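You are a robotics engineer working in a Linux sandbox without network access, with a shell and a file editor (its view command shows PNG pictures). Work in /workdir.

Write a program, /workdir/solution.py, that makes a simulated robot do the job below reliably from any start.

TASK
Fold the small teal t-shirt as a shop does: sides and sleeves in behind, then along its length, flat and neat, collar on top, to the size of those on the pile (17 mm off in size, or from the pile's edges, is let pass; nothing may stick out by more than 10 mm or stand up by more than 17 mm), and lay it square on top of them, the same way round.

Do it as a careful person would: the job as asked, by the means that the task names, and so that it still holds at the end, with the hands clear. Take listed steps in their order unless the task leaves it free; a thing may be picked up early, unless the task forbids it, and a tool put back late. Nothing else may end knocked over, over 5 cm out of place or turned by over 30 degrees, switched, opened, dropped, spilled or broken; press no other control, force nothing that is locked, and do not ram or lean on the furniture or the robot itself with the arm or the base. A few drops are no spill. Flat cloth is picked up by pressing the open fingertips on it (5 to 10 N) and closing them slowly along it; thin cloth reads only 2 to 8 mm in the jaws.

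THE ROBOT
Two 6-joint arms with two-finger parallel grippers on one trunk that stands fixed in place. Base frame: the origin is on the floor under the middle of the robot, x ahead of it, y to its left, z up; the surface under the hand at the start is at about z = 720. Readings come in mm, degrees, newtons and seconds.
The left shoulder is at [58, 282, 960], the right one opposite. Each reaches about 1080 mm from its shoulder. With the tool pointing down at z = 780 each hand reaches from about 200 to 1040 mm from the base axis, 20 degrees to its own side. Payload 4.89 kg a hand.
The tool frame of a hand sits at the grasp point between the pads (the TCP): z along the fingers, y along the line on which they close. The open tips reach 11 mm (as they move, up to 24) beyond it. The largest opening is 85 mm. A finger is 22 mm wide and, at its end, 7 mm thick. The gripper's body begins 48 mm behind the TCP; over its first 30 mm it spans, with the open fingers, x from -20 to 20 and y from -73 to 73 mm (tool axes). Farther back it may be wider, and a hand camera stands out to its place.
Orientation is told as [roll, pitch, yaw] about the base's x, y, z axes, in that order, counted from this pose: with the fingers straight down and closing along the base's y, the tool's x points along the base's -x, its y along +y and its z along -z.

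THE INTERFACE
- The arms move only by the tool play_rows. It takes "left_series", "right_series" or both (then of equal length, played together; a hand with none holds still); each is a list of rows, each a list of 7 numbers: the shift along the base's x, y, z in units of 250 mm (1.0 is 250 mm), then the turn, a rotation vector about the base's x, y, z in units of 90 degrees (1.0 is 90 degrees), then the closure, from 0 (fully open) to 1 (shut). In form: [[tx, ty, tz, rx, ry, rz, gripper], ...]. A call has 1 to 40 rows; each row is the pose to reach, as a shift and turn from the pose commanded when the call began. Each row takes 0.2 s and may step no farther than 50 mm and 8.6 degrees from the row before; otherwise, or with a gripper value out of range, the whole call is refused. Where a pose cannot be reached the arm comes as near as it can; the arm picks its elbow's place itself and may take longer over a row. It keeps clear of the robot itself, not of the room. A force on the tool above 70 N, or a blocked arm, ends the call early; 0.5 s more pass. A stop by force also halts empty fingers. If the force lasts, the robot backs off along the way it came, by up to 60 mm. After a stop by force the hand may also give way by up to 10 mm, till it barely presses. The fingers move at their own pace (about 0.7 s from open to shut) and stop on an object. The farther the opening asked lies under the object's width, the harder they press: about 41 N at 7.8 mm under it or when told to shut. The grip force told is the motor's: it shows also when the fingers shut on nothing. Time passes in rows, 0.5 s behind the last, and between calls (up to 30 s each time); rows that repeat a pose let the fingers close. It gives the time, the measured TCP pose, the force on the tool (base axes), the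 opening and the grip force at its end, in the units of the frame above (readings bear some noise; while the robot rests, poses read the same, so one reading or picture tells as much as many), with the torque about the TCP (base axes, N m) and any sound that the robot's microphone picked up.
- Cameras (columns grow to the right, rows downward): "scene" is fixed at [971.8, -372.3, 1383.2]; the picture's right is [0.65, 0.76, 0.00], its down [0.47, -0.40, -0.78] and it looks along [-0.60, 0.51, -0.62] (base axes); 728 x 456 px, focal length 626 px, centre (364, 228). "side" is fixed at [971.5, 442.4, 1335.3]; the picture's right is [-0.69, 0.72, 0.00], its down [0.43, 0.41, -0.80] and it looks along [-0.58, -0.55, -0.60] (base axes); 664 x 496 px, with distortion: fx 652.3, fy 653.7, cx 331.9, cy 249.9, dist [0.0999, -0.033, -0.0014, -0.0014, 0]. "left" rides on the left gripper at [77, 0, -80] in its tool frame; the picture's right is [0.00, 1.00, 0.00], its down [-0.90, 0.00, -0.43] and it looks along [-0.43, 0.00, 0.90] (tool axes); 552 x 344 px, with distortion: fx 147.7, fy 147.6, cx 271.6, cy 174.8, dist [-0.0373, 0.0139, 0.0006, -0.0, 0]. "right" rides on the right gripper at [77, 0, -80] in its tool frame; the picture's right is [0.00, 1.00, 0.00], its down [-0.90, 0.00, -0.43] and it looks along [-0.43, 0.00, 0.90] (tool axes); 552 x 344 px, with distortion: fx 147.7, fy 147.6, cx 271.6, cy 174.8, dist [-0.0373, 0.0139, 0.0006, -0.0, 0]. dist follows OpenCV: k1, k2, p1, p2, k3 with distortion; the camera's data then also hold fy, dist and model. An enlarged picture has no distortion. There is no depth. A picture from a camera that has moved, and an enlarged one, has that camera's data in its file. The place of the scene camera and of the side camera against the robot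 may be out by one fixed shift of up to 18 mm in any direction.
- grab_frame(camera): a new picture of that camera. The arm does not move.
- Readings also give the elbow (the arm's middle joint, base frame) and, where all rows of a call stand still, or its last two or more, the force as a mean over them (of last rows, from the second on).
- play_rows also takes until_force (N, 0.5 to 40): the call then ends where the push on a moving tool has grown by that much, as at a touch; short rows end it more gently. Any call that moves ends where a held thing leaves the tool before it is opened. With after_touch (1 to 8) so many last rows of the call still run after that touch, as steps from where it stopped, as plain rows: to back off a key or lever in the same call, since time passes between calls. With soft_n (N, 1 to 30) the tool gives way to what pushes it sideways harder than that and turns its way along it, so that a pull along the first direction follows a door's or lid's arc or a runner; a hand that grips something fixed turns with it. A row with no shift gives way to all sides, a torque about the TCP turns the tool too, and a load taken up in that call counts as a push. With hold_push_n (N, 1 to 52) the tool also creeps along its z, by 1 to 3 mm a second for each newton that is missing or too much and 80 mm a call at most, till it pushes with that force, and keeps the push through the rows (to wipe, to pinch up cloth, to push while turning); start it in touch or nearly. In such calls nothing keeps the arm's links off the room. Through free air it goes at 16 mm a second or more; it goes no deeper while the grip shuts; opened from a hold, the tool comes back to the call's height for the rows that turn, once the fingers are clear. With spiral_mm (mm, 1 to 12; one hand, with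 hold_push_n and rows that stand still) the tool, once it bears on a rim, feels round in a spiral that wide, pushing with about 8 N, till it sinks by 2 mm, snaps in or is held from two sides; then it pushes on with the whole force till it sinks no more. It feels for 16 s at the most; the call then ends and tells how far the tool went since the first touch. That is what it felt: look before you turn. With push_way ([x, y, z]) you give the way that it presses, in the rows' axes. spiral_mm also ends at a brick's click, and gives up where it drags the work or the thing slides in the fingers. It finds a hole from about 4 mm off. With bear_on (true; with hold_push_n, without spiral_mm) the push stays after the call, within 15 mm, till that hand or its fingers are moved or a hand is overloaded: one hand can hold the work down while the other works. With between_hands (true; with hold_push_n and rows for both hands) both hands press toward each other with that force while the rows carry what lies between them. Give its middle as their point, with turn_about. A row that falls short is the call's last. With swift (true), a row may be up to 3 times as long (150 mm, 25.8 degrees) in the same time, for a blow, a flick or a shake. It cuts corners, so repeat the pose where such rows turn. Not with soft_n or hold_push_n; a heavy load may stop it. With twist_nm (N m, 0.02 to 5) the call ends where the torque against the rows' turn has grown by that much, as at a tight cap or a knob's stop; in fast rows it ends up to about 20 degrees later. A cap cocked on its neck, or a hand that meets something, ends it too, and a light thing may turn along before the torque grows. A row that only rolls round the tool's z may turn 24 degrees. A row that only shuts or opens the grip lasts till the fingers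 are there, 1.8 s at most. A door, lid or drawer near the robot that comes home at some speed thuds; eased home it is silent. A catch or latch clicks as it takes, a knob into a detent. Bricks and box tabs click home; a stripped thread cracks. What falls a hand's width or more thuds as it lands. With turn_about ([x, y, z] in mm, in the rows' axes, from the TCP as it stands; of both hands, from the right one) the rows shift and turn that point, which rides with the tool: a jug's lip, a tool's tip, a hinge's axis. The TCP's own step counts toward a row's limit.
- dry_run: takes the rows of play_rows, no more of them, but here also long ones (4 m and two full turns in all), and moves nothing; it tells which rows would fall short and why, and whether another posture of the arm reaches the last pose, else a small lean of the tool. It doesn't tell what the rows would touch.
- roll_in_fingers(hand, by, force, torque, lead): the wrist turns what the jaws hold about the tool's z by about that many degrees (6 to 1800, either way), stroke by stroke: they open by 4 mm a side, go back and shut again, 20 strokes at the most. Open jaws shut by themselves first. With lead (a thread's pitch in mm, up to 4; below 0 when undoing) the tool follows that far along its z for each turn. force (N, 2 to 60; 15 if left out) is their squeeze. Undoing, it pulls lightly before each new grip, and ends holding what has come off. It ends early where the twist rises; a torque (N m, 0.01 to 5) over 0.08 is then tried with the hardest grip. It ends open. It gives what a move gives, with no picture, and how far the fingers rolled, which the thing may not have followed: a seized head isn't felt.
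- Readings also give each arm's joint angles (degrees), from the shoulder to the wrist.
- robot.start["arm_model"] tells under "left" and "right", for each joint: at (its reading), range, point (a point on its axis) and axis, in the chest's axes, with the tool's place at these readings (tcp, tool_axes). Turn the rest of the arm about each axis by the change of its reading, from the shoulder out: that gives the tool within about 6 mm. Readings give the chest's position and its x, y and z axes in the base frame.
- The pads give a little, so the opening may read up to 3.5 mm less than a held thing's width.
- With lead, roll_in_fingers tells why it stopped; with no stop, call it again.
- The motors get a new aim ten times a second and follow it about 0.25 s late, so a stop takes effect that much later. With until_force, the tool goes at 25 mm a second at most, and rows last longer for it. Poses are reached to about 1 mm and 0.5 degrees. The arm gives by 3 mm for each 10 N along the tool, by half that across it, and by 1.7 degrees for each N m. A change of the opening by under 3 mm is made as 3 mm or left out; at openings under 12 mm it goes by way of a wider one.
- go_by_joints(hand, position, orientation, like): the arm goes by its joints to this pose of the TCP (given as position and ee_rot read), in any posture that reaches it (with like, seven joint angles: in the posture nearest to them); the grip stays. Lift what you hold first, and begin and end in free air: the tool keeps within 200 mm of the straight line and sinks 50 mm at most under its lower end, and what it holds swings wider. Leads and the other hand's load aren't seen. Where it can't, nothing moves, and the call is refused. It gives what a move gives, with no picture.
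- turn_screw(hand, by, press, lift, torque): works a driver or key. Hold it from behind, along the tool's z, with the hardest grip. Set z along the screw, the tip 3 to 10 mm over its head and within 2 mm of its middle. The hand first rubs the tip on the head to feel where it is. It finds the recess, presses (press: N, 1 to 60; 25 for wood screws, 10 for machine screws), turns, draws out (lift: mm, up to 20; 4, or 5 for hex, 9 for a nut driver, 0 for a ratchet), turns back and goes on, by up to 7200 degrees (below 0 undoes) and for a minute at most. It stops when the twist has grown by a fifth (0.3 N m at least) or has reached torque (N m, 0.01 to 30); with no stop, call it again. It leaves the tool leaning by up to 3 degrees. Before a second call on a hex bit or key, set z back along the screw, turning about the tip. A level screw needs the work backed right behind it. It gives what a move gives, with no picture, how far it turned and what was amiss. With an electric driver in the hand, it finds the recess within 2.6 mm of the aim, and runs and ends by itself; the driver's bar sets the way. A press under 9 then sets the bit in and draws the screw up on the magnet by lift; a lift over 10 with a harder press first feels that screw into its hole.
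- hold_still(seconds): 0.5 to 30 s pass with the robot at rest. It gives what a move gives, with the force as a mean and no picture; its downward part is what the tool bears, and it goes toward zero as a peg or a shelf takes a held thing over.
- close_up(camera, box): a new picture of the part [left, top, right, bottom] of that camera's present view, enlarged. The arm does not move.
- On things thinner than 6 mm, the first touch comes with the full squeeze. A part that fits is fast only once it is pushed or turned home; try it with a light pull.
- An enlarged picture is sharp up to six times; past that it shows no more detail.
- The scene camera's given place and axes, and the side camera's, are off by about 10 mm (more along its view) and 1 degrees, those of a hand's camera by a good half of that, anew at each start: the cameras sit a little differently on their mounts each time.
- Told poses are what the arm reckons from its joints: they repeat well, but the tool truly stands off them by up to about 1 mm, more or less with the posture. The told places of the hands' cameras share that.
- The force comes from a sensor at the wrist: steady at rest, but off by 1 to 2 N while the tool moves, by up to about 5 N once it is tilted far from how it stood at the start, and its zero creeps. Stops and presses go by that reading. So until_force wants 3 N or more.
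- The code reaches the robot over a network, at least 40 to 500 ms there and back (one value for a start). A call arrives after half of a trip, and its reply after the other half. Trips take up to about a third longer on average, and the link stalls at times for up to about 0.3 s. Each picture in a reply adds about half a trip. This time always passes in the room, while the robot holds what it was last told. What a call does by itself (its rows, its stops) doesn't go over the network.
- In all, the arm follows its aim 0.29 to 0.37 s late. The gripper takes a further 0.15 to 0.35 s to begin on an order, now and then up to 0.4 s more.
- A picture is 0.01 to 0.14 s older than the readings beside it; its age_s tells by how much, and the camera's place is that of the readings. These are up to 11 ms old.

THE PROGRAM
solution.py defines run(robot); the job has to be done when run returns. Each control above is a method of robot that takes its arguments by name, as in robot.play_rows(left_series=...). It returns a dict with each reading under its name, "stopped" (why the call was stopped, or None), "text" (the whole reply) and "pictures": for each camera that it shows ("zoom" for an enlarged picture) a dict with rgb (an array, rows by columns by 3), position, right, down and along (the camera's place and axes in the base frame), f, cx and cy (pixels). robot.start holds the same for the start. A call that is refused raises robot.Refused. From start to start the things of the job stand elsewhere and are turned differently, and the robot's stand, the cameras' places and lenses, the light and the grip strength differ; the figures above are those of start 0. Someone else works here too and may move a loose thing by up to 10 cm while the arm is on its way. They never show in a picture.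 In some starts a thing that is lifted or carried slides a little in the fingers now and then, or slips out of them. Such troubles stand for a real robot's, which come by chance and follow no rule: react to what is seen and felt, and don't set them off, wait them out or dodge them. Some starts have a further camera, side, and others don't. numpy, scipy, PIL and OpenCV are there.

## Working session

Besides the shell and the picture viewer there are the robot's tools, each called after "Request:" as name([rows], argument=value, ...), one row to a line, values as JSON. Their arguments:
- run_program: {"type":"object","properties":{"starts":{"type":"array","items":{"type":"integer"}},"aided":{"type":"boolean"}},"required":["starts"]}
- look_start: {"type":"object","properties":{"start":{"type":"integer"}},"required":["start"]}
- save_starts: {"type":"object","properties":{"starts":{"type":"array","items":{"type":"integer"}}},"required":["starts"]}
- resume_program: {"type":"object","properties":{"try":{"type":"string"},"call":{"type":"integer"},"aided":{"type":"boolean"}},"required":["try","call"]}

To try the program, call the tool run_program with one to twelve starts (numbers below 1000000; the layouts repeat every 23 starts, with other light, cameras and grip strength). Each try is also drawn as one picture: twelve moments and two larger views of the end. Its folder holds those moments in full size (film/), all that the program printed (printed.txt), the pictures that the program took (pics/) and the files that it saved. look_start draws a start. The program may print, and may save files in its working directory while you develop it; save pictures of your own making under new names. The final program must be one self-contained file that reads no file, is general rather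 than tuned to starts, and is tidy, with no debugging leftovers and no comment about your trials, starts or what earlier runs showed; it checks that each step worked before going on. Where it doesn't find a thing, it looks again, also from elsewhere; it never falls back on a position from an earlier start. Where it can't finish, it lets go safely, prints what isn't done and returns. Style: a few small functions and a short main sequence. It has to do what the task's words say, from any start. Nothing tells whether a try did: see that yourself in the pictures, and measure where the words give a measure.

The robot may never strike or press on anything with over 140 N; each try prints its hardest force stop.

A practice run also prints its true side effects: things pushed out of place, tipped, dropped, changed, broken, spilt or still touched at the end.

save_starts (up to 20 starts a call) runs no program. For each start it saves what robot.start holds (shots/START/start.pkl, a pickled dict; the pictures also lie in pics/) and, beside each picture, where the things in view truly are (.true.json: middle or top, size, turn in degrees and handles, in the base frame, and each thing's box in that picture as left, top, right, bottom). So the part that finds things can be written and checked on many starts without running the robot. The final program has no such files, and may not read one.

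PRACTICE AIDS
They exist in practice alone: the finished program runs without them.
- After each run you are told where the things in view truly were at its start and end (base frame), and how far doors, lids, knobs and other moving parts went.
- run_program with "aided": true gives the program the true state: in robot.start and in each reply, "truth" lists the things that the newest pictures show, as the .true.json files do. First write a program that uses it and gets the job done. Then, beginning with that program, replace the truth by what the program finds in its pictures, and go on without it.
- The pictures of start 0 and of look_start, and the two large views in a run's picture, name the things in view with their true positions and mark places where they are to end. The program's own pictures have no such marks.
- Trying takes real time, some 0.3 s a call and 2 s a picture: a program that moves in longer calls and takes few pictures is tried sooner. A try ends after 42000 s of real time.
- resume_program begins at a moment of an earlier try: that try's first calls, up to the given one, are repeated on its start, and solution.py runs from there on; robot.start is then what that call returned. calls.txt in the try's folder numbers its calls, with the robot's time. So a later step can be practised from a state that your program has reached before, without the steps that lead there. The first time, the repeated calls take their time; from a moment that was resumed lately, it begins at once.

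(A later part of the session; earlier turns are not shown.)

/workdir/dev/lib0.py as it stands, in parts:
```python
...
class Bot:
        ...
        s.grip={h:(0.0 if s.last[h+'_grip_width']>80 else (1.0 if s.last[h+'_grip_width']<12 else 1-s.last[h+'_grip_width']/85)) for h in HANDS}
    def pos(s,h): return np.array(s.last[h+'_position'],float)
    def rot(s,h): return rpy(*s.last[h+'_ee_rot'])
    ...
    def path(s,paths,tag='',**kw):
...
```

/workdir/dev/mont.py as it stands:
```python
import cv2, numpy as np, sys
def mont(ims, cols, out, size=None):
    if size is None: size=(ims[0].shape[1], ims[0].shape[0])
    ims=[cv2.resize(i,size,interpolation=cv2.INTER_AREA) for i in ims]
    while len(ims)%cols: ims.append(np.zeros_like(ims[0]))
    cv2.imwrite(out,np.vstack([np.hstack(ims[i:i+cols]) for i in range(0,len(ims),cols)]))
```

Request:
run_program(starts=[0,2,3,8], aided=true)

```text
start 0: the program ran to its end; ended at 22 s after 10 calls; force stops 0; side effects: kt tee is still touched; pressed on wall north with the arm or base; picture: runs/005_start0/film.png
truly, at the start (base frame, mm): small teal t-shirt middle [700.0, 25.0, 746.0], its own corners (two of the hem, then the upper outer ends) [[716.0, 13.0, 721.0], [699.0, 78.0, 721.0], [688.0, 119.0, 725.0], [743.0, -65.0, 721.0]], the middle of its top edge [732.0, 135.0, 721.0], 24% lying open; folded t-shirt middle [754.0, -290.0, 772.0], turned -97.0 degrees; folded t-shirt middle [752.0, -295.0, 751.0], turned -96.0 degrees; folded t-shirt middle [757.0, -303.0, 730.0], turned -99.0 degrees; walnut peg middle [700.0, 424.0, 737.0], turned -90.0 degrees; raised panel middle [505.0, 475.0, 729.0], turned -90.0 degrees; raised panel middle [597.0, 475.0, 729.0], turned -90.0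 degrees; walnut peg middle [700.0, 470.0, 737.0], turned -90.0 degrees; walnut peg middle [750.0, 424.0, 737.0], turned -90.0 degrees; peg holder middle [725.0, 470.0, 729.0], turned -90.0 degrees; walnut peg middle [750.0, 470.0, 737.0], turned -90.0 degrees; walnut peg middle [700.0, 516.0, 737.0], turned -90.0 degrees
truly, at the end (base frame, mm): small teal t-shirt middle [656.0, 69.0, 1055.0], its own corners (two of the hem, then the upper outer ends) [[688.0, 84.0, 844.0], [607.0, 61.0, 861.0], [698.0, -16.0, 1084.0], [621.0, 134.0, 1021.0]], the middle of its top edge [641.0, 63.0, 1263.0], 11% lying open; folded t-shirt middle [754.0, -290.0, 772.0], turned -97.0 degrees; folded t-shirt middle [752.0, -295.0, 751.0], turned -96.0 degrees; folded t-shirt middle [757.0, -303.0, 730.0], turned -99.0 degrees
], [770.0, -91.0, 727.0], [765.0, 120.0, 726.0]], 'top_z': 792.0, 'own_corners': [[716.0, 13.0, 721.0], [699.0, 78.0, 721.0], [688.0, 119.0, 723.0], [743.0, -65.0, 721.0]], 'lies_open': 0.24, 'neck': [732.0, 135.0, 723.0]}
[    77s t=6.4] down stop=stopped in row 5 (left hand): the force on the tool changed by as much as was asked; the commanded pose now lies on the row's line, as far along as the tool got l:[700.5, 145.9, 745.9] [0.0, 0.1, 0.1] F[-0.3, -1.3, 3.0] w47.2 r:[565.9, -281.9, 1033.1] [32.2, -0.4, 2.4] F[1.6, 1.0, 0.0] w85.2
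       {'centre': [701.0, 25.0, 744.0], 'corners': [[603.0, 90.0, 725.0], [618.0, -32.0, 752.0], [770.0, -91.0, 728.0], [765.0, 120.0, 726.0]], 'top_z': 791.0, 'own_corners': [[716.0, 13.0, 721.0], [699.0, 78.0, 721.0], [689.0, 118.0, 720.0], [743.0, -65.0, 721.0]], 'lies_open': 0.24, 'neck': [732.0, 134.0, 722.0]}
[   302s t=14.6] close stop=None l:[701.2, 146.0, 749.0] [0.2, 0.7, 0.1] F[-0.1, 0.0, 2.2] w3.1 r:[565.9, -281.9, 1033.1] [32.2, -0.4, 2.4] F[2.0, 0.9, -0.3] w85.2
       {'centre': [702.0, 32.0, 742.0], 'corners': [[750.0, 146.0, 722.0], [603.0, 91.0, 724.0], [614.0, -24.0, 745.0], [776.0, -89.0, 726.0]], 'top_z': 787.0, 'own_corners': [[716.0, 15.0, 721.0], [698.0, 83.0, 721.0], [689.0, 128.0, 721.0], [743.0, -65.0, 721.0]], 'lies_open': 0.24, 'neck': [730.0, 149.0, 723.0]}
[   388s t=18.2] lift stop=None l:[652.4, 56.6, 1290.1] [0.0, 0.2, 0.1] F[-0.2, 0.0, -0.7] w3.1 r:[565.9, -281.8, 1033.1] [32.2, -0.4, 2.3] F[1.8, 1.1, -0.1] w85.2
       {'centre': [667.0, 54.0, 1058.0], 'corners': [[715.0, 106.0, 1055.0], [582.0, 61.0, 1078.0], [583.0, 13.0, 1074.0], [734.0, 13.0, 982.0]], 'top_z': 1283.0, 'own_corners': [[687.0, 26.0, 848.0], [655.0, 86.0, 863.0], [582.0, 61.0, 1078.0], [714.0, 103.0, 1024.0]], 'lies_open': 0.11, 'neck': [661.0, 69.0, 1268.0]}
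pic right [100, 40, 452, 300] (347, 552, 3) 5.6s
pic scene None (456, 728, 3) 8.4s
pic side None (496, 664, 3) 8.2s
[   453s t=21.8] turn stop=None l:[652.4, 56.6, 1289.0] [0.2, 0.4, 89.9] F[0.8, 0.5, -0.5] w2.9 r:[565.9, -281.8, 1033.0] [32.2, -0.4, 2.3] F[1.7, 0.9, -0.4] w85.2
       {'centre': [657.0, 71.0, 1055.0], 'corners': [[647.0, 165.0, 1017.0], [598.0, 117.0, 1042.0], [680.0, -19.0, 1117.0], [735.0, 5.0, 1083.0]], 'top_z': 1282.0, 'own_corners': [[678.0, 83.0, 844.0], [617.0, 61.0, 860.0], [703.0, -21.0, 1086.0], [614.0, 136.0, 1022.0]], 'lies_open': 0.12, 'neck': [641.0, 64.0, 1264.0]}
pic right [100, 40, 452, 300] (347, 552, 3) 4.6s
wall 1798667952.88442

start 2: the program ran to its end; ended at 16 s after 10 calls; force stops 0; side effects: kt tee is still touched; picture: runs/005_start2/film.png
truly, at the start (base frame, mm): small teal t-shirt middle [647.0, 36.0, 746.0], its own corners (two of the hem, then the upper outer ends) [[662.0, 24.0, 721.0], [649.0, 90.0, 721.0], [641.0, 131.0, 725.0], [685.0, -55.0, 721.0]], the middle of its top edge [686.0, 145.0, 721.0], 24% lying open; walnut peg middle [700.0, 474.0, 737.0], turned -90.0 degrees; walnut peg middle [650.0, 474.0, 737.0], turned -90.0 degrees; folded t-shirt middle [594.0, -243.0, 772.0], turned -88.0 degrees; walnut peg middle [700.0, 520.0, 737.0], turned -90.0 degrees; walnut peg middle [650.0, 520.0, 737.0], turned -90.0 degrees; folded t-shirt middle [595.0, -241.0, 751.0], turned -87.0 degrees; peg holder middle [675.0, 520.0, 729.0], turned -90.0 degrees; walnut peg middle [700.0, 566.0, 737.0], turned -90.0 degrees; walnut peg middle [650.0, 566.0, 737.0], turned -90.0 degrees; folded t-shirt middle [601.0, -248.0, 730.0], turned -89.0 degrees; raised panel middle [547.0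, 525.0, 729.0], turned -90.0 degrees; raised panel middle [455.0, 525.0, 729.0], turned -90.0 degrees
truly, at the end (base frame, mm): small teal t-shirt middle [648.0, 38.0, 1064.0], its own corners (two of the hem, then the upper outer ends) [[652.0, 94.0, 889.0], [652.0, 14.0, 859.0], [695.0, 27.0, 993.0], [593.0, 67.0, 1072.0]], the middle of its top edge [667.0, -8.0, 1229.0], 13% lying open; folded t-shirt middle [594.0, -243.0, 772.0], turned -88.0 degrees; folded t-shirt middle [595.0, -241.0, 751.0], turned -87.0 degrees; folded t-shirt middle [601.0, -248.0, 730.0], turned -89.0 degrees
.0], [709.0, -84.0, 727.0], [709.0, 139.0, 722.0]], 'top_z': 791.0, 'own_corners': [[662.0, 24.0, 721.0], [649.0, 90.0, 721.0], [641.0, 131.0, 726.0], [685.0, -55.0, 721.0]], 'lies_open': 0.24, 'neck': [693.0, 139.0, 728.0]}
[    78s t=6.7] down stop=stopped in row 6 (left hand): the force on the tool changed by as much as was asked; the commanded pose now lies on the row's line, as far along as the tool got l:[740.8, 85.7, 745.2] [-0.1, 0.3, -18.6] F[0.5, -0.7, 2.5] w47.7 r:[584.5, -224.0, 1066.1] [25.5, 0.0, 0.7] F[-0.3, 0.2, -0.5] w85.1
       {'centre': [651.0, 35.0, 744.0], 'corners': [[554.0, 107.0, 725.0], [560.0, -9.0, 747.0], [713.0, -85.0, 727.0], [697.0, 162.0, 729.0]], 'top_z': 788.0, 'own_corners': [[662.0, 24.0, 721.0], [649.0, 90.0, 721.0], [641.0, 131.0, 726.0], [685.0, -55.0, 721.0]], 'lies_open': 0.24, 'neck': [699.0, 138.0, 730.0]}
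[   178s t=9.9] close stop=None l:[740.1, 85.1, 748.3] [0.0, 0.2, -18.6] F[0.2, -0.1, 1.5] w1.5 r:[584.5, -224.0, 1066.1] [25.5, 0.0, 0.7] F[-0.1, 0.3, -0.6] w85.1
       {'centre': [654.0, 39.0, 742.0], 'corners': [[703.0, 161.0, 730.0], [553.0, 106.0, 725.0], [566.0, -10.0, 751.0], [718.0, -86.0, 730.0]], 'top_z': 788.0, 'own_corners': [[663.0, 26.0, 721.0], [648.0, 92.0, 721.0], [638.0, 134.0, 726.0], [687.0, -55.0, 721.0]], 'lies_open': 0.25, 'neck': [701.0, 144.0, 729.0]}
[   249s t=13.3] lift stop=None l:[655.2, 53.4, 1286.7] [0.1, 0.0, -18.6] F[0.4, 0.1, -0.2] w1.5 r:[584.4, -224.0, 1066.1] [25.5, 0.0, 0.7] F[0.4, 0.6, 0.6] w85.1
       {'centre': [643.0, 64.0, 1069.0], 'corners': [[687.0, 133.0, 1022.0], [566.0, 98.0, 1201.0], [585.0, -9.0, 908.0], [710.0, 24.0, 1074.0]], 'top_z': 1275.0, 'own_corners': [[665.0, 12.0, 893.0], [631.0, 87.0, 865.0], [593.0, 57.0, 997.0], [708.0, 68.0, 1076.0]], 'lies_open': 0.12, 'neck': [604.0, 98.0, 1239.0]}
pic right [100, 40, 452, 300] (347, 552, 3) 3.8s
pic scene None (456, 728, 3) 3.9s
pic side None (496, 664, 3) 3.7s
[   305s t=15.8] turn stop=None l:[655.8, 53.7, 1285.9] [0.1, -0.1, 71.1] F[0.8, 0.1, -0.3] w1.5 r:[584.5, -224.0, 1066.1] [25.5, 0.0, 0.7] F[0.5, 0.8, 0.5] w85.1
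       {'centre': [650.0, 38.0, 1064.0], 'corners': [[613.0, 105.0, 1069.0], [576.0, -4.0, 1007.0], [701.0, -29.0, 1197.0], [742.0, 79.0, 907.0]], 'top_z': 1272.0, 'own_corners': [[660.0, 98.0, 890.0], [654.0, 14.0, 859.0], [697.0, 22.0, 993.0], [596.0, 73.0, 1072.0]], 'lies_open': 0.13, 'neck': [662.0, -10.0, 1229.0]}
pic right [100, 40, 452, 300] (347, 552, 3) 2.4s
wall 1798667797.2440712

start 3: the program ran to its end; ended at 18 s after 10 calls; force stops 0; side effects: kt tee is still touched; picture: runs/005_start3/film.png
truly, at the start (base frame, mm): small teal t-shirt middle [656.0, 61.0, 746.0], its own corners (two of the hem, then the upper outer ends) [[673.0, 55.0, 721.0], [638.0, 112.0, 721.0], [616.0, 147.0, 725.0], [723.0, -11.0, 721.0]], the middle of its top edge [653.0, 176.0, 721.0], 24% lying open; folded t-shirt middle [639.0, -298.0, 772.0], turned -94.0 degrees; folded t-shirt middle [638.0, -300.0, 751.0], turned -93.0 degrees; folded t-shirt middle [643.0, -308.0, 730.0], turned -96.0 degrees; raised panel middle [505.0, 475.0, 729.0], turned -90.0 degrees; raised panel middle [597.0, 475.0, 729.0], turned -90.0 degrees; walnut peg middle [700.0, 424.0, 737.0], turned -90.0 degrees; walnut peg middle [700.0, 470.0, 737.0], turned -90.0 degrees; walnut peg middle [750.0, 424.0, 737.0], turned -90.0 degrees; walnut peg middle [700.0, 516.0, 737.0], turned -90.0 degrees; peg holder middle [725.0, 470.0, 729.0], turned -90.0 degrees; walnut peg middle [750.0, 470.0, 737.0], turned -90.0 degrees; walnut peg middle [750.0, 516.0, 737.0], turned -90.0 degrees
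truly, at the end (base frame, mm): small teal t-shirt middle [651.0, 15.0, 1054.0], its own corners (two of the hem, then the upper outer ends) [[735.0, 9.0, 1011.0], [597.0, -22.0, 851.0], [621.0, 17.0, 842.0], [661.0, 23.0, 1253.0]], the middle of its top edge [660.0, 68.0, 1052.0], 12% lying open; folded t-shirt middle [639.0, -298.0, 772.0], turned -94.0 degrees; folded t-shirt middle [638.0, -300.0, 751.0], turned -93.0 degrees; folded t-shirt middle [643.0, -308.0, 730.0], turned -96.0 degrees
, -18.0, 751.0], [763.0, -30.0, 728.0]], 'top_z': 790.0, 'own_corners': [[673.0, 55.0, 721.0], [638.0, 112.0, 721.0], [616.0, 147.0, 726.0], [722.0, -16.0, 721.0]], 'lies_open': 0.25, 'neck': [655.0, 174.0, 721.0]}
[    83s t=7.0] down stop=stopped in row 5 (left hand): the force on the tool changed by as much as was asked; the commanded pose now lies on the row's line, as far along as the tool got l:[746.8, -10.0, 745.5] [0.0, 0.3, 7.6] F[0.2, 0.3, 2.2] w47.3 r:[549.3, -248.9, 1046.9] [38.9, -0.2, 0.1] F[-1.5, -1.2, -1.1] w85.3
       {'centre': [657.0, 60.0, 743.0], 'corners': [[673.0, 180.0, 722.0], [544.0, 95.0, 725.0], [594.0, -19.0, 751.0], [765.0, -31.0, 722.0]], 'top_z': 790.0, 'own_corners': [[673.0, 55.0, 721.0], [638.0, 112.0, 721.0], [616.0, 147.0, 726.0], [721.0, -16.0, 721.0]], 'lies_open': 0.25, 'neck': [655.0, 174.0, 721.0]}
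[   194s t=11.0] close stop=None l:[746.8, -9.5, 748.7] [0.1, 0.5, 7.6] F[0.1, 0.6, 2.9] w6.1 r:[549.2, -248.8, 1046.9] [38.9, -0.2, 0.1] F[-1.6, -1.1, -1.2] w85.3
       {'centre': [659.0, 56.0, 743.0], 'corners': [[688.0, 169.0, 722.0], [545.0, 95.0, 725.0], [592.0, -19.0, 750.0], [761.0, -10.0, 721.0]], 'top_z': 790.0, 'own_corners': [[673.0, 55.0, 721.0], [639.0, 111.0, 721.0], [618.0, 147.0, 727.0], [723.0, -13.0, 722.0]], 'lies_open': 0.24, 'neck': [670.0, 164.0, 721.0]}
[   299s t=14.4] lift stop=None l:[655.7, 46.3, 1283.6] [-0.2, -0.1, 7.6] F[0.2, 0.1, -0.2] w5.1 r:[549.2, -248.9, 1046.9] [38.9, -0.2, 0.1] F[-2.3, -1.1, -0.8] w85.3
       {'centre': [623.0, 54.0, 1061.0], 'corners': [[651.0, 131.0, 892.0], [530.0, 53.0, 931.0], [643.0, -26.0, 1018.0], [699.0, 100.0, 967.0]], 'top_z': 1282.0, 'own_corners': [[643.0, -26.0, 1018.0], [572.0, 93.0, 857.0], [626.0, 115.0, 852.0], [633.0, 43.0, 1256.0]], 'lies_open': 0.12, 'neck': [666.0, 33.0, 1059.0]}
pic right [100, 40, 452, 300] (347, 552, 3) 6.0s
pic scene None (456, 728, 3) 8.9s
pic side None (496, 664, 3) 8.4s
[   385s t=17.4] turn stop=None l:[656.5, 46.0, 1282.9] [-0.2, 0.0, 97.7] F[0.2, 0.4, -0.4] w4.8 r:[549.3, -248.9, 1046.9] [38.9, -0.2, 0.1] F[-2.4, -1.4, -1.0] w85.3
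       {'centre': [653.0, 20.0, 1055.0], 'corners': [[631.0, 86.0, 1003.0], [579.0, 30.0, 948.0], [672.0, -67.0, 923.0], [730.0, 46.0, 1013.0]], 'top_z': 1280.0, 'own_corners': [[730.0, 46.0, 1013.0], [618.0, -29.0, 848.0], [618.0, 16.0, 843.0], [661.0, 23.0, 1253.0]], 'lies_open': 0.12, 'neck': [649.0, 68.0, 1052.0]}
pic right [100, 40, 452, 300] (347, 552, 3) 4.9s
wall 1798667885.5559583

start 8: the program ran to its end; ended at 19 s after 10 calls; force stops 0; side effects: kt tee is still touched; picture: runs/005_start8/film.png
truly, at the start (base frame, mm): small teal t-shirt middle [676.0, 181.0, 746.0], its own corners (two of the hem, then the upper outer ends) [[693.0, 174.0, 721.0], [661.0, 232.0, 721.0], [640.0, 269.0, 725.0], [740.0, 105.0, 721.0]], the middle of its top edge [679.0, 296.0, 721.0], 24% lying open; folded t-shirt middle [686.0, -173.0, 772.0], turned -84.0 degrees; walnut peg middle [650.0, 524.0, 737.0], turned -90.0 degrees; folded t-shirt middle [687.0, -168.0, 751.0], turned -83.0 degrees; walnut peg middle [700.0, 524.0, 737.0], turned -90.0 degrees; raised panel middle [547.0, 575.0, 729.0], turned -90.0 degrees; folded t-shirt middle [694.0, -175.0, 730.0], turned -86.0 degrees; walnut peg middle [650.0, 570.0, 737.0], turned -90.0 degrees; raised panel middle [455.0, 575.0, 729.0], turned -90.0 degrees; peg holder middle [675.0, 570.0, 729.0], turned -90.0 degrees; walnut peg middle [700.0, 570.0, 737.0], turned -90.0 degrees; walnut peg middle [650.0, 616.0, 737.0], turned -90.0 degrees; walnut peg middle [700.0, 616.0, 737.0], turned -90.0 degrees
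truly, at the end (base frame, mm): small teal t-shirt middle [651.0, 83.0, 1117.0], its own corners (two of the hem, then the upper outer ends) [[611.0, 132.0, 1212.0], [607.0, 82.0, 1199.0], [708.0, 137.0, 1001.0], [597.0, 105.0, 940.0]], the middle of its top edge [644.0, 95.0, 961.0], 9% lying open; folded t-shirt middle [686.0, -173.0, 772.0], turned -84.0 degrees; folded t-shirt middle [687.0, -168.0, 751.0], turned -83.0 degrees; folded t-shirt middle [694.0, -175.0, 730.0], turned -86.0 degrees
.0, 751.0], [773.0, 86.0, 727.0]], 'top_z': 793.0, 'own_corners': [[693.0, 174.0, 721.0], [661.0, 232.0, 721.0], [640.0, 269.0, 725.0], [740.0, 105.0, 721.0]], 'lies_open': 0.24, 'neck': [679.0, 296.0, 721.0]}
[    83s t=6.9] down stop=stopped in row 7 (left hand): the force on the tool changed by as much as was asked; the commanded pose now lies on the row's line, as far along as the tool got l:[615.1, 180.4, 746.4] [0.1, 0.3, 4.1] F[-0.1, -0.3, 2.7] w46.8 r:[531.2, -149.9, 1052.2] [25.7, -0.3, 0.5] F[-0.4, -0.4, -1.2] w85.2
       {'centre': [675.0, 181.0, 744.0], 'corners': [[713.0, 289.0, 728.0], [567.0, 219.0, 724.0], [602.0, 110.0, 735.0], [772.0, 86.0, 728.0]], 'top_z': 793.0, 'own_corners': [[693.0, 174.0, 721.0], [660.0, 233.0, 721.0], [640.0, 270.0, 725.0], [740.0, 105.0, 721.0]], 'lies_open': 0.24, 'neck': [679.0, 296.0, 721.0]}
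[   213s t=11.1] close stop=None l:[614.7, 179.9, 749.3] [0.1, 0.2, 4.2] F[0.4, 0.1, 3.1] w8.4 r:[531.2, -149.9, 1052.2] [25.7, -0.3, 0.5] F[-0.6, -0.4, -1.0] w85.2
       {'centre': [672.0, 182.0, 744.0], 'corners': [[640.0, 321.0, 722.0], [563.0, 193.0, 730.0], [756.0, 76.0, 727.0], [745.0, 226.0, 724.0]], 'top_z': 792.0, 'own_corners': [[692.0, 174.0, 721.0], [653.0, 225.0, 721.0], [632.0, 266.0, 726.0], [739.0, 105.0, 721.0]], 'lies_open': 0.23, 'neck': [679.0, 296.0, 721.0]}
[   325s t=14.8] lift stop=None l:[647.5, 57.9, 1295.3] [0.1, 0.2, 4.2] F[0.3, 0.1, -0.6] w8.4 r:[531.4, -150.3, 1052.1] [25.7, -0.3, 0.5] F[-0.7, 0.5, -1.6] w85.2
       {'centre': [673.0, 58.0, 1118.0], 'corners': [[709.0, 118.0, 950.0], [596.0, 79.0, 1259.0], [641.0, 23.0, 1060.0], [749.0, 16.0, 1012.0]], 'top_z': 1299.0, 'own_corners': [[722.0, 99.0, 1215.0], [671.0, 98.0, 1200.0], [737.0, 14.0, 1001.0], [697.0, 110.0, 942.0]], 'lies_open': 0.08, 'neck': [682.0, 67.0, 962.0]}
pic right [100, 40, 452, 300] (347, 552, 3) 8.3s
pic scene None (456, 728, 3) 10.4s
pic side None (496, 664, 3) 10.2s
[   416s t=18.2] turn stop=None l:[647.4, 57.9, 1295.7] [0.2, 0.2, 94.0] F[0.5, -0.2, -0.8] w8.4 r:[531.2, -149.9, 1052.2] [25.7, -0.3, 0.5] F[-0.7, 0.7, -1.6] w85.2
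       {'centre': [654.0, 82.0, 1117.0], 'corners': [[707.0, 150.0, 1012.0], [597.0, 118.0, 947.0], [627.0, 5.0, 1260.0], [683.0, 34.0, 948.0]], 'top_z': 1299.0, 'own_corners': [[612.0, 133.0, 1212.0], [608.0, 82.0, 1199.0], [706.0, 137.0, 1001.0], [606.0, 107.0, 939.0]], 'lies_open': 0.09, 'neck': [650.0, 93.0, 961.0]}
pic right [100, 40, 452, 300] (347, 552, 3) 5.5s
wall 1798667916.706435
```

```bash
cd /workdir; ls runs; for d in $(ls -d runs/* | tail -4); do echo $d; grep -E '^\[|^pic|wall' $d/printed.txt | cut -c1-200; done
```

```text
002_start1
004_start0
005_start0
005_start2
005_start3
005_start8
runs/005_start0
wall 1798667495.236165
[     6s t=2.1] over stop=stopped in row 6 (right hand): the arm was blocked (forearm on something outside); the commanded pose is now the measured one l:[596.8, 233.0, 1005.8] [0.1, 0.0, 0.1] F[-0.9,
[    28s t=4.7] over stop=None l:[701.2, 145.7, 757.6] [0.2, 0.2, 0.1] F[0.4, 0.3, 0.6] w47.2 r:[566.0, -281.9, 1033.1] [32.2, -0.4, 2.4] F[1.6, 1.3, -0.4] w85.2
[    77s t=6.4] down stop=stopped in row 5 (left hand): the force on the tool changed by as much as was asked; the commanded pose now lies on the row's line, as far along as the tool got l:[700.5, 145
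[   302s t=14.6] close stop=None l:[701.2, 146.0, 749.0] [0.2, 0.7, 0.1] F[-0.1, 0.0, 2.2] w3.1 r:[565.9, -281.9, 1033.1] [32.2, -0.4, 2.4] F[2.0, 0.9, -0.3] w85.2
[   388s t=18.2] lift stop=None l:[652.4, 56.6, 1290.1] [0.0, 0.2, 0.1] F[-0.2, 0.0, -0.7] w3.1 r:[565.9, -281.8, 1033.1] [32.2, -0.4, 2.3] F[1.8, 1.1, -0.1] w85.2
pic right [100, 40, 452, 300] (347, 552, 3) 5.6s
pic scene None (456, 728, 3) 8.4s
pic side None (496, 664, 3) 8.2s
[   453s t=21.8] turn stop=None l:[652.4, 56.6, 1289.0] [0.2, 0.4, 89.9] F[0.8, 0.5, -0.5] w2.9 r:[565.9, -281.8, 1033.0] [32.2, -0.4, 2.3] F[1.7, 0.9, -0.4] w85.2
pic right [100, 40, 452, 300] (347, 552, 3) 4.6s
wall 1798667952.88442
runs/005_start2
wall 1798667490.2474048
[     6s t=2.4] over stop=stopped in row 6 (right hand): the arm was blocked (forearm on something outside); the commanded pose is now the measured one l:[694.3, 311.2, 992.5] [0.1, 0.3, -18.6] F[0.1,
[    29s t=5.0] over stop=None l:[739.7, 85.6, 758.2] [0.2, 0.3, -18.6] F[0.4, -0.4, 0.2] w47.1 r:[584.5, -224.2, 1066.1] [25.5, 0.0, 0.7] F[-0.1, 0.5, -0.3] w85.1
[    78s t=6.7] down stop=stopped in row 6 (left hand): the force on the tool changed by as much as was asked; the commanded pose now lies on the row's line, as far along as the tool got l:[740.8, 85.
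[   178s t=9.9] close stop=None l:[740.1, 85.1, 748.3] [0.0, 0.2, -18.6] F[0.2, -0.1, 1.5] w1.5 r:[584.5, -224.0, 1066.1] [25.5, 0.0, 0.7] F[-0.1, 0.3, -0.6] w85.1
[   249s t=13.3] lift stop=None l:[655.2, 53.4, 1286.7] [0.1, 0.0, -18.6] F[0.4, 0.1, -0.2] w1.5 r:[584.4, -224.0, 1066.1] [25.5, 0.0, 0.7] F[0.4, 0.6, 0.6] w85.1
pic right [100, 40, 452, 300] (347, 552, 3) 3.8s
pic scene None (456, 728, 3) 3.9s
pic side None (496, 664, 3) 3.7s
[   305s t=15.8] turn stop=None l:[655.8, 53.7, 1285.9] [0.1, -0.1, 71.1] F[0.8, 0.1, -0.3] w1.5 r:[584.5, -224.0, 1066.1] [25.5, 0.0, 0.7] F[0.5, 0.8, 0.5] w85.1
pic right [100, 40, 452, 300] (347, 552, 3) 2.4s
wall 1798667797.2440712
runs/005_start3
wall 1798667495.3212109
[     7s t=2.9] over stop=stopped in row 7 (right hand): the arm was blocked (forearm on something outside); the commanded pose is now the measured one l:[619.7, 170.5, 968.0] [0.0, 0.3, 7.6] F[-0.1, 
[    36s t=5.3] over stop=None l:[746.8, -10.1, 757.6] [0.1, 0.4, 7.6] F[-0.4, 0.3, -0.1] w46.9 r:[549.2, -249.0, 1046.9] [38.9, -0.2, 0.1] F[-1.3, -0.9, -1.1] w85.3
[    83s t=7.0] down stop=stopped in row 5 (left hand): the force on the tool changed by as much as was asked; the commanded pose now lies on the row's line, as far along as the tool got l:[746.8, -10
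[   194s t=11.0] close stop=None l:[746.8, -9.5, 748.7] [0.1, 0.5, 7.6] F[0.1, 0.6, 2.9] w6.1 r:[549.2, -248.8, 1046.9] [38.9, -0.2, 0.1] F[-1.6, -1.1, -1.2] w85.3
[   299s t=14.4] lift stop=None l:[655.7, 46.3, 1283.6] [-0.2, -0.1, 7.6] F[0.2, 0.1, -0.2] w5.1 r:[549.2, -248.9, 1046.9] [38.9, -0.2, 0.1] F[-2.3, -1.1, -0.8] w85.3
pic right [100, 40, 452, 300] (347, 552, 3) 6.0s
pic scene None (456, 728, 3) 8.9s
pic side None (496, 664, 3) 8.4s
[   385s t=17.4] turn stop=None l:[656.5, 46.0, 1282.9] [-0.2, 0.0, 97.7] F[0.2, 0.4, -0.4] w4.8 r:[549.3, -248.9, 1046.9] [38.9, -0.2, 0.1] F[-2.4, -1.4, -1.0] w85.3
pic right [100, 40, 452, 300] (347, 552, 3) 4.9s
wall 1798667885.5559583
runs/005_start8
wall 1798667495.3957913
[     7s t=2.5] over stop=stopped in row 6 (right hand): the arm was blocked (forearm on something outside); the commanded pose is now the measured one l:[558.1, 282.7, 955.6] [0.1, 0.3, 4.1] F[0.8, 0
[    22s t=4.5] over stop=None l:[613.7, 180.6, 774.7] [0.2, 0.4, 4.2] F[0.3, -0.1, 0.3] w46.8 r:[531.2, -150.0, 1052.2] [25.7, -0.3, 0.5] F[0.0, -0.5, -1.0] w85.2
[    83s t=6.9] down stop=stopped in row 7 (left hand): the force on the tool changed by as much as was asked; the commanded pose now lies on the row's line, as far along as the tool got l:[615.1, 180
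[   213s t=11.1] close stop=None l:[614.7, 179.9, 749.3] [0.1, 0.2, 4.2] F[0.4, 0.1, 3.1] w8.4 r:[531.2, -149.9, 1052.2] [25.7, -0.3, 0.5] F[-0.6, -0.4, -1.0] w85.2
[   325s t=14.8] lift stop=None l:[647.5, 57.9, 1295.3] [0.1, 0.2, 4.2] F[0.3, 0.1, -0.6] w8.4 r:[531.4, -150.3, 1052.1] [25.7, -0.3, 0.5] F[-0.7, 0.5, -1.6] w85.2
pic right [100, 40, 452, 300] (347, 552, 3) 8.3s
pic scene None (456, 728, 3) 10.4s
pic side None (496, 664, 3) 10.2s
[   416s t=18.2] turn stop=None l:[647.4, 57.9, 1295.7] [0.2, 0.2, 94.0] F[0.5, -0.2, -0.8] w8.4 r:[531.2, -149.9, 1052.2] [25.7, -0.3, 0.5] F[-0.7, 0.7, -1.6] w85.2
pic right [100, 40, 452, 300] (347, 552, 3) 5.5s
wall 1798667916.706435
```

```bash
cd /workdir; ls runs/005_start0/pics/*.png; python3 - <<'E'
import sys,glob; sys.path.insert(0,'dev')
from mont import *
ims=[]
for s in (0,2,3,8):
    d=f'runs/005_start{s}/pics/'
    fs=[f for f in sorted(glob.glob(d+'*.png')) if '000_' not in f]
    ims+=[cv2.imread(f) for f in fs[:3]]
mont(ims,3,'dev/v.png',(600,390))
E
```

```text
runs/005_start0/pics/000_left.png
runs/005_start0/pics/000_right.png
runs/005_start0/pics/000_scene.png
runs/005_start0/pics/000_side.png
runs/005_start0/pics/008_zoom.png
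runs/005_start0/pics/009_scene.png
runs/005_start0/pics/010_side.png
runs/005_start0/pics/012_zoom.png
```

View /workdir/dev/v.png

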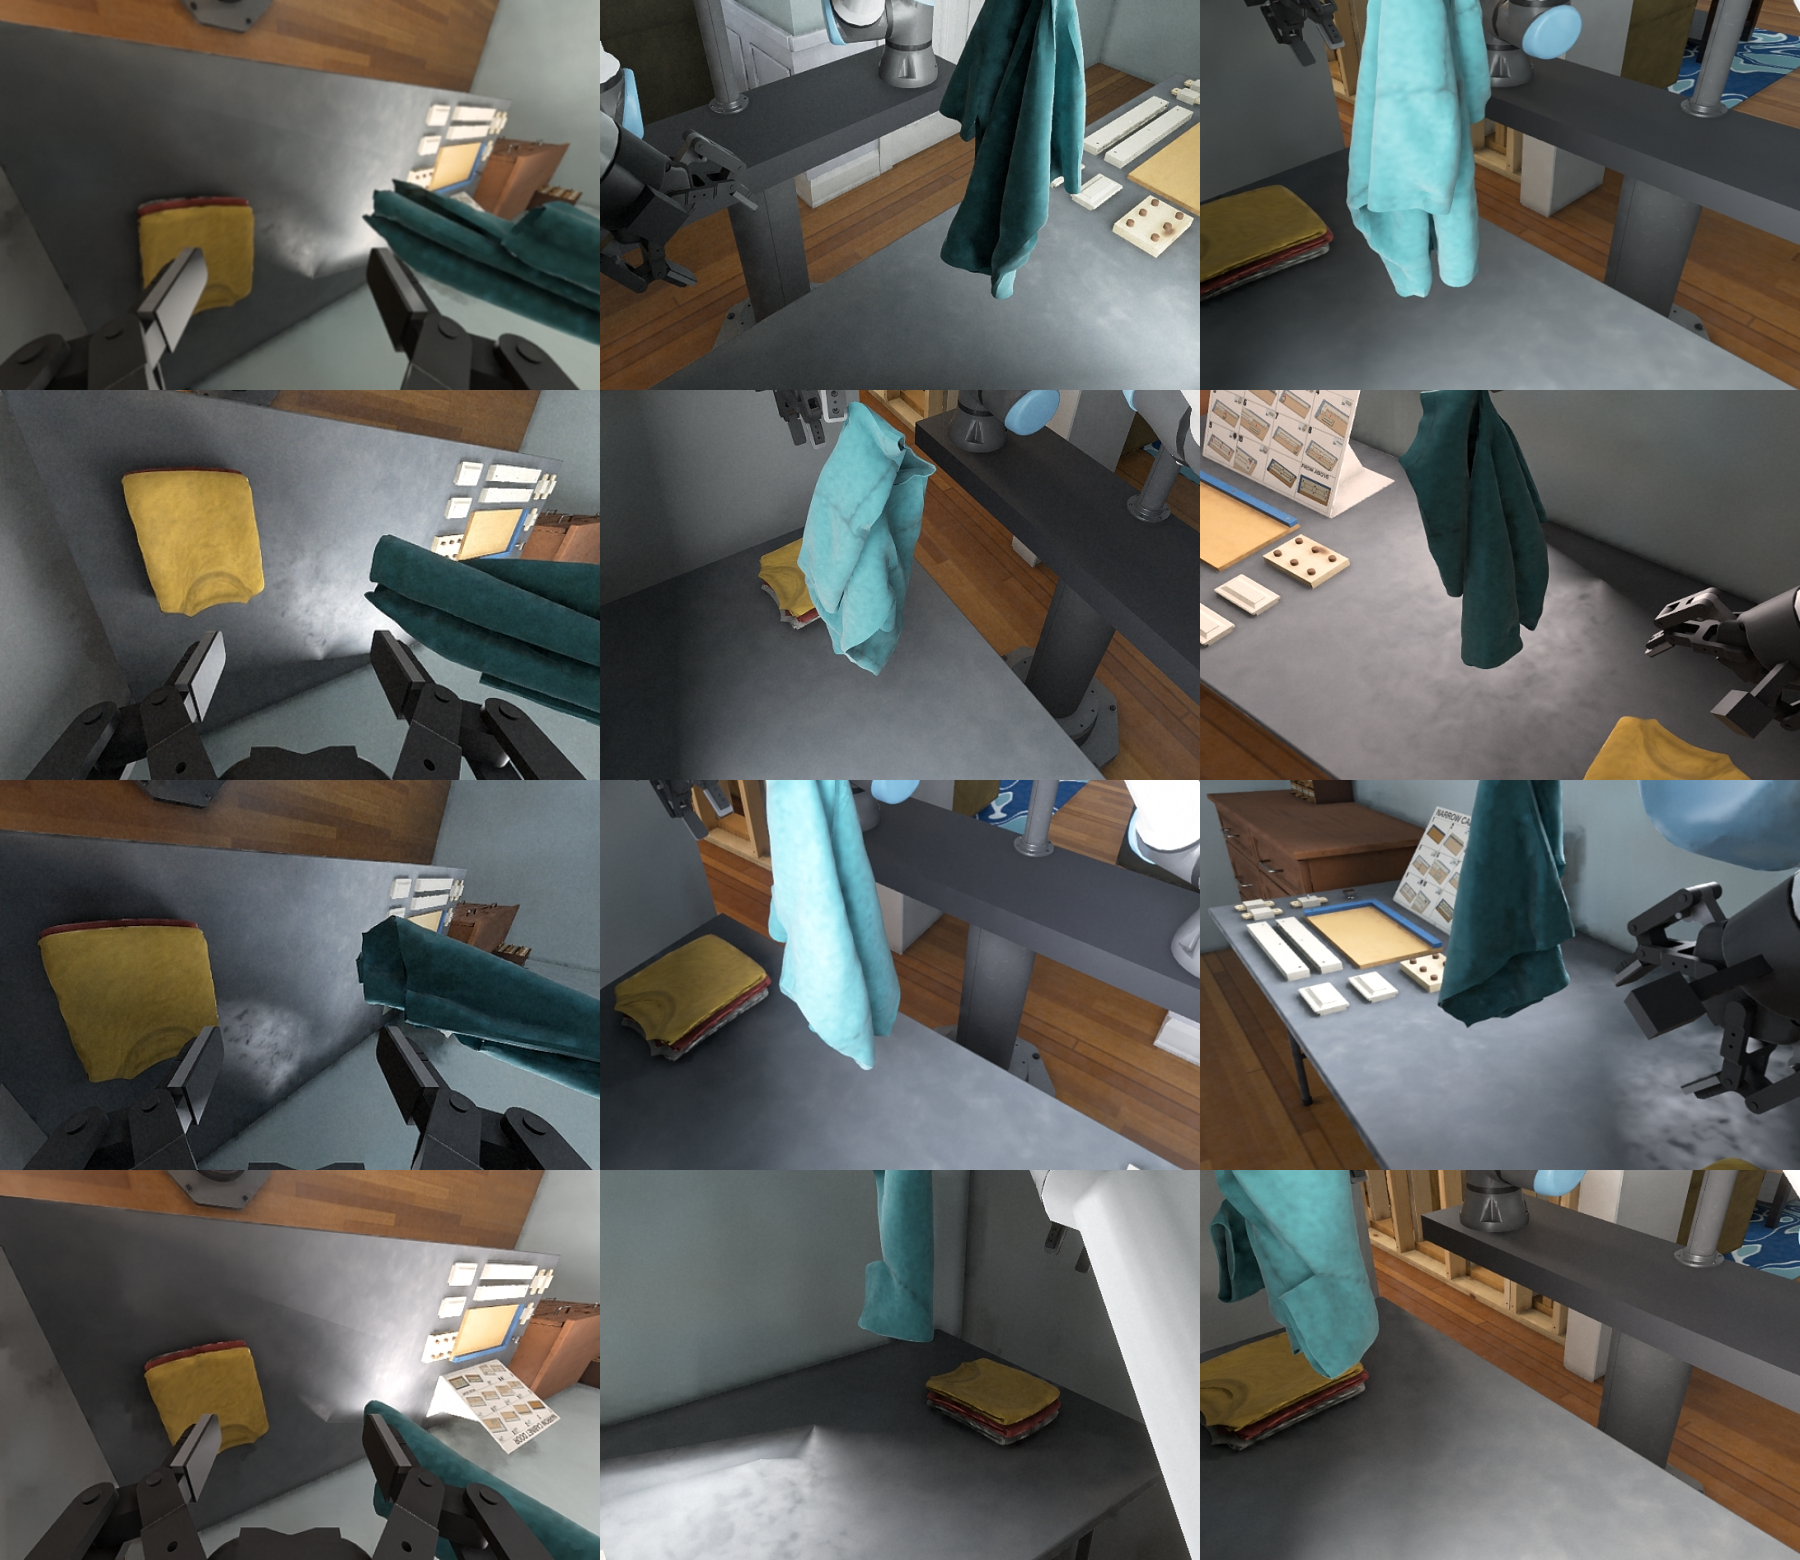

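```bash
cd /workdir; cat > dev/vis.py <<'E'
import numpy as np, cv2, json, pickle
def load(path):
    p=json.load(open(path[:-4]+'.json'))
    p={k:(np.array(v) if isinstance(v,list) else v) for k,v in p.items()}
    p['rgb']=cv2.imread(path)[:,:,::-1].copy(); return p
def project(p,P):
    d=np.asarray(P,float)-p['position']; z=d@p['along']
    x=d@p['right']/np.maximum(z,1e-3); y=d@p['down']/np.maximum(z,1e-3)
    r2=x*x+y*y; ok=(z>20)&(r2<5.5)
    if 'dist' in p:
        k1,k2,p1,p2,k3=p['dist']; s=1+k1*r2+k2*r2*r2+k3*r2**3
        x,y=x*s+2*p1*x*y+p2*(r2+2*x*x),y*s+p1*(r2+2*y*y)+2*p2*x*y
    u=np.where(ok,p['cx']+p['f']*x,-1e4); v=np.where(ok,p['cy']+p.get('fy',p['f'])*y,-1e4)
    return u,v
def ortho(p,z=720,x=(150,1200),y=(-800,800),res=2.0):
    X,Y=np.meshgrid(np.arange(x[1],x[0],-res),np.arange(y[1],y[0],-res),indexing='ij')
    u,v=project(p,np.dstack([X,Y,np.full_like(X,z)]))
    return cv2.remap(p['rgb'],u.astype(np.float32)-.5,v.astype(np.float32)-.5,cv2.INTER_LINEAR)
def grid(im,x=(150,1200),y=(-800,800),res=2.0,step=100):
    im=im[:,:,::-1].copy()
    for gx in range(int(np.ceil(x[0]/step))*step,int(x[1]),step):
        r=int((x[1]-gx)/res); im[r,::4]=(0,255,255); cv2.putText(im,str(gx),(0,r),0,.35,(0,255,255))
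    for gy in range(int(np.ceil(y[0]/step))*step,int(y[1]),step):
        c=int((y[1]-gy)/res)
        if c<im.shape[1]: im[::4,c]=(0,255,255); cv2.putText(im,str(gy),(c,10),0,.35,(0,255,255))
    return im
E
python3 - <<'E'
import sys; sys.path.insert(0,'dev')
from vis import *; from mont import *
for s in range(23):
    st=pickle.load(open(f'shots/{s}/start.pkl','rb'))
    p=st['pictures']['left']; q=st['pictures']['right']
    print(s,p['rgb'].shape,p['f'],p.get('model'),p.get('dist'),np.round(p['position']-st['left_position']),p['along'].round(2),'|',q['f'],q.get('dist'), st['pictures']['scene']['position'])
ims=[]
for s in (0,9,18):
    st=pickle.load(open(f'shots/{s}/start.pkl','rb'))
    for c in ('left','right'): ims.append(grid(ortho(st['pictures'][c],x=(50,1200),y=(-1000,800)),x=(50,1200),y=(-1000,800)))
mont(ims,2,'dev/v.png')
E
```

```text
0 (344, 552, 3) 147.7 radial [-0.0373  0.0139  0.0006 -0.      0.    ] [-76.  -0.  80.] [ 0.43  0.   -0.9 ] | 147.7 [-0.0373  0.0139  0.0006 -0.      0.    ] [ 971.8 -372.3 1383.2]
1 (344, 552, 3) 147.7 radial [-0.0373  0.0139  0.0006 -0.      0.    ] [-77.  -1.  80.] [ 0.43  0.   -0.9 ] | 147.7 [-0.0373  0.0139  0.0006 -0.      0.    ] [ 256.8 -578.3 1262.1]
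2 (344, 552, 3) 147.7 radial [-0.0373  0.0139  0.0006 -0.      0.    ] [-77.   1.  80.] [ 0.43 -0.   -0.9 ] | 147.7 [-0.0373  0.0139  0.0006 -0.      0.    ] [ 828.6  471.6 1526.5]
3 (344, 552, 3) 147.7 radial [-0.0373  0.0139  0.0006 -0.      0.    ] [-77.   0.  80.] [ 0.44 -0.   -0.9 ] | 147.7 [-0.0373  0.0139  0.0006 -0.      0.    ] [ 946.8  385.2 1400.5]
4 (344, 552, 3) 147.7 radial [-0.0373  0.0139  0.0006 -0.      0.    ] [-78.   0.  80.] [ 0.43  0.   -0.9 ] | 147.7 [-0.0373  0.0139  0.0006 -0.      0.    ] [1028.5  180.4 1476.2]
5 (344, 552, 3) 147.7 radial [-0.0373  0.0139  0.0006 -0.      0.    ] [-77.   1.  81.] [ 0.43 -0.   -0.9 ] | 147.7 [-0.0373  0.0139  0.0006 -0.      0.    ] [ 972.5 -132.3 1415.7]
6 (344, 552, 3) 147.7 radial [-0.0373  0.0139  0.0006 -0.      0.    ] [-77.  -0.  80.] [ 0.43 -0.   -0.9 ] | 147.7 [-0.0373  0.0139  0.0006 -0.      0.    ] [ 922.6  554.7 1242.1]
7 (344, 552, 3) 147.7 radial [-0.0373  0.0139  0.0006 -0.      0.    ] [-77.  -0.  80.] [ 0.43  0.   -0.9 ] | 147.7 [-0.0373  0.0139  0.0006 -0.      0.    ] [1038.8 -383.8 1442.5]
8 (344, 552, 3) 147.7 radial [-0.0373  0.0139  0.0006 -0.      0.    ] [-77.  -0.  80.] [ 0.43 -0.   -0.9 ] | 147.7 [-0.0373  0.0139  0.0006 -0.      0.    ] [  85.7  486.9 1243.1]
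9 (344, 552, 3) 147.7 radial [-0.0373  0.0139  0.0006 -0.      0.    ] [-77.  -1.  80.] [ 0.43  0.   -0.9 ] | 147.7 [-0.0373  0.0139  0.0006 -0.      0.    ] [1078.8  -40.4 1504.8]
10 (344, 552, 3) 147.7 radial [-0.0373  0.0139  0.0006 -0.      0.    ] [-77.   0.  80.] [ 0.43 -0.   -0.9 ] | 147.7 [-0.0373  0.0139  0.0006 -0.      0.    ] [1055.1 -189.2 1372.4]
11 (344, 552, 3) 147.7 radial [-0.0373  0.0139  0.0006 -0.      0.    ] [-77.  -0.  80.] [ 0.43  0.   -0.9 ] | 147.7 [-0.0373  0.0139  0.0006 -0.      0.    ] [ 866.9 -510.6 1477.6]
12 (344, 552, 3) 147.7 radial [-0.0373  0.0139  0.0006 -0.      0.    ] [-77.  -0.  80.] [ 0.43  0.   -0.9 ] | 147.7 [-0.0373  0.0139  0.0006 -0.      0.    ] [1025.1 -480.3 1415.9]
13 (344, 552, 3) 147.7 radial [-0.0373  0.0139  0.0006 -0.      0.    ] [-77.  -0.  81.] [ 0.43 -0.   -0.9 ] | 147.7 [-0.0373  0.0139  0.0006 -0.      0.    ] [ 879.1  578.7 1460.5]
14 (344, 552, 3) 147.7 radial [-0.0373  0.0139  0.0006 -0.      0.    ] [-78.   0.  80.] [ 0.43 -0.   -0.9 ] | 147.7 [-0.0373  0.0139  0.0006 -0.      0.    ] [ 931.7 -352.  1331.3]
15 (344, 552, 3) 147.7 radial [-0.0373  0.0139  0.0006 -0.      0.    ] [-77.   1.  80.] [ 0.43  0.   -0.9 ] | 147.7 [-0.0373  0.0139  0.0006 -0.      0.    ] [ 803.9 -188.8 1449.3]
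16 (344, 552, 3) 147.7 radial [-0.0373  0.0139  0.0006 -0.      0.    ] [-77.   0.  80.] [ 0.43 -0.   -0.9 ] | 147.7 [-0.0373  0.0139  0.0006 -0.      0.    ] [ 945.5  576.8 1366.9]
17 (344, 552, 3) 147.7 radial [-0.0373  0.0139  0.0006 -0.      0.    ] [-77.  -0.  80.] [ 0.43  0.   -0.9 ] | 147.7 [-0.0373  0.0139  0.0006 -0.      0.    ] [ 858.2  186.3 1397.4]
18 (344, 552, 3) 147.7 radial [-0.0373  0.0139  0.0006 -0.      0.    ] [-77.   0.  81.] [ 0.43 -0.   -0.9 ] | 147.7 [-0.0373  0.0139  0.0006 -0.      0.    ] [ 986.4 -173.8 1377.2]
19 (344, 552, 3) 147.7 radial [-0.0373  0.0139  0.0006 -0.      0.    ] [-78.   1.  80.] [ 0.43 -0.   -0.9 ] | 147.7 [-0.0373  0.0139  0.0006 -0.      0.    ] [ 898.1  431.9 1391.5]
20 (344, 552, 3) 147.7 radial [-0.0373  0.0139  0.0006 -0.      0.    ] [-77.  -0.  80.] [ 0.43 -0.   -0.9 ] | 147.7 [-0.0373  0.0139  0.0006 -0.      0.    ] [1061.1  442.4 1304.3]
21 (344, 552, 3) 147.7 radial [-0.0373  0.0139  0.0006 -0.      0.    ] [-77.  -0.  80.] [ 0.43  0.   -0.9 ] | 147.7 [-0.0373  0.0139  0.0006 -0.      0.    ] [ 925.2  209.  1394.7]
22 (344, 552, 3) 147.7 radial [-0.0373  0.0139  0.0006 -0.      0.    ] [-76.  -0.  80.] [ 0.43 -0.   -0.9 ] | 147.7 [-0.0373  0.0139  0.0006 -0.      0.    ] [ 890.9 -292.3 1468.9]
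```

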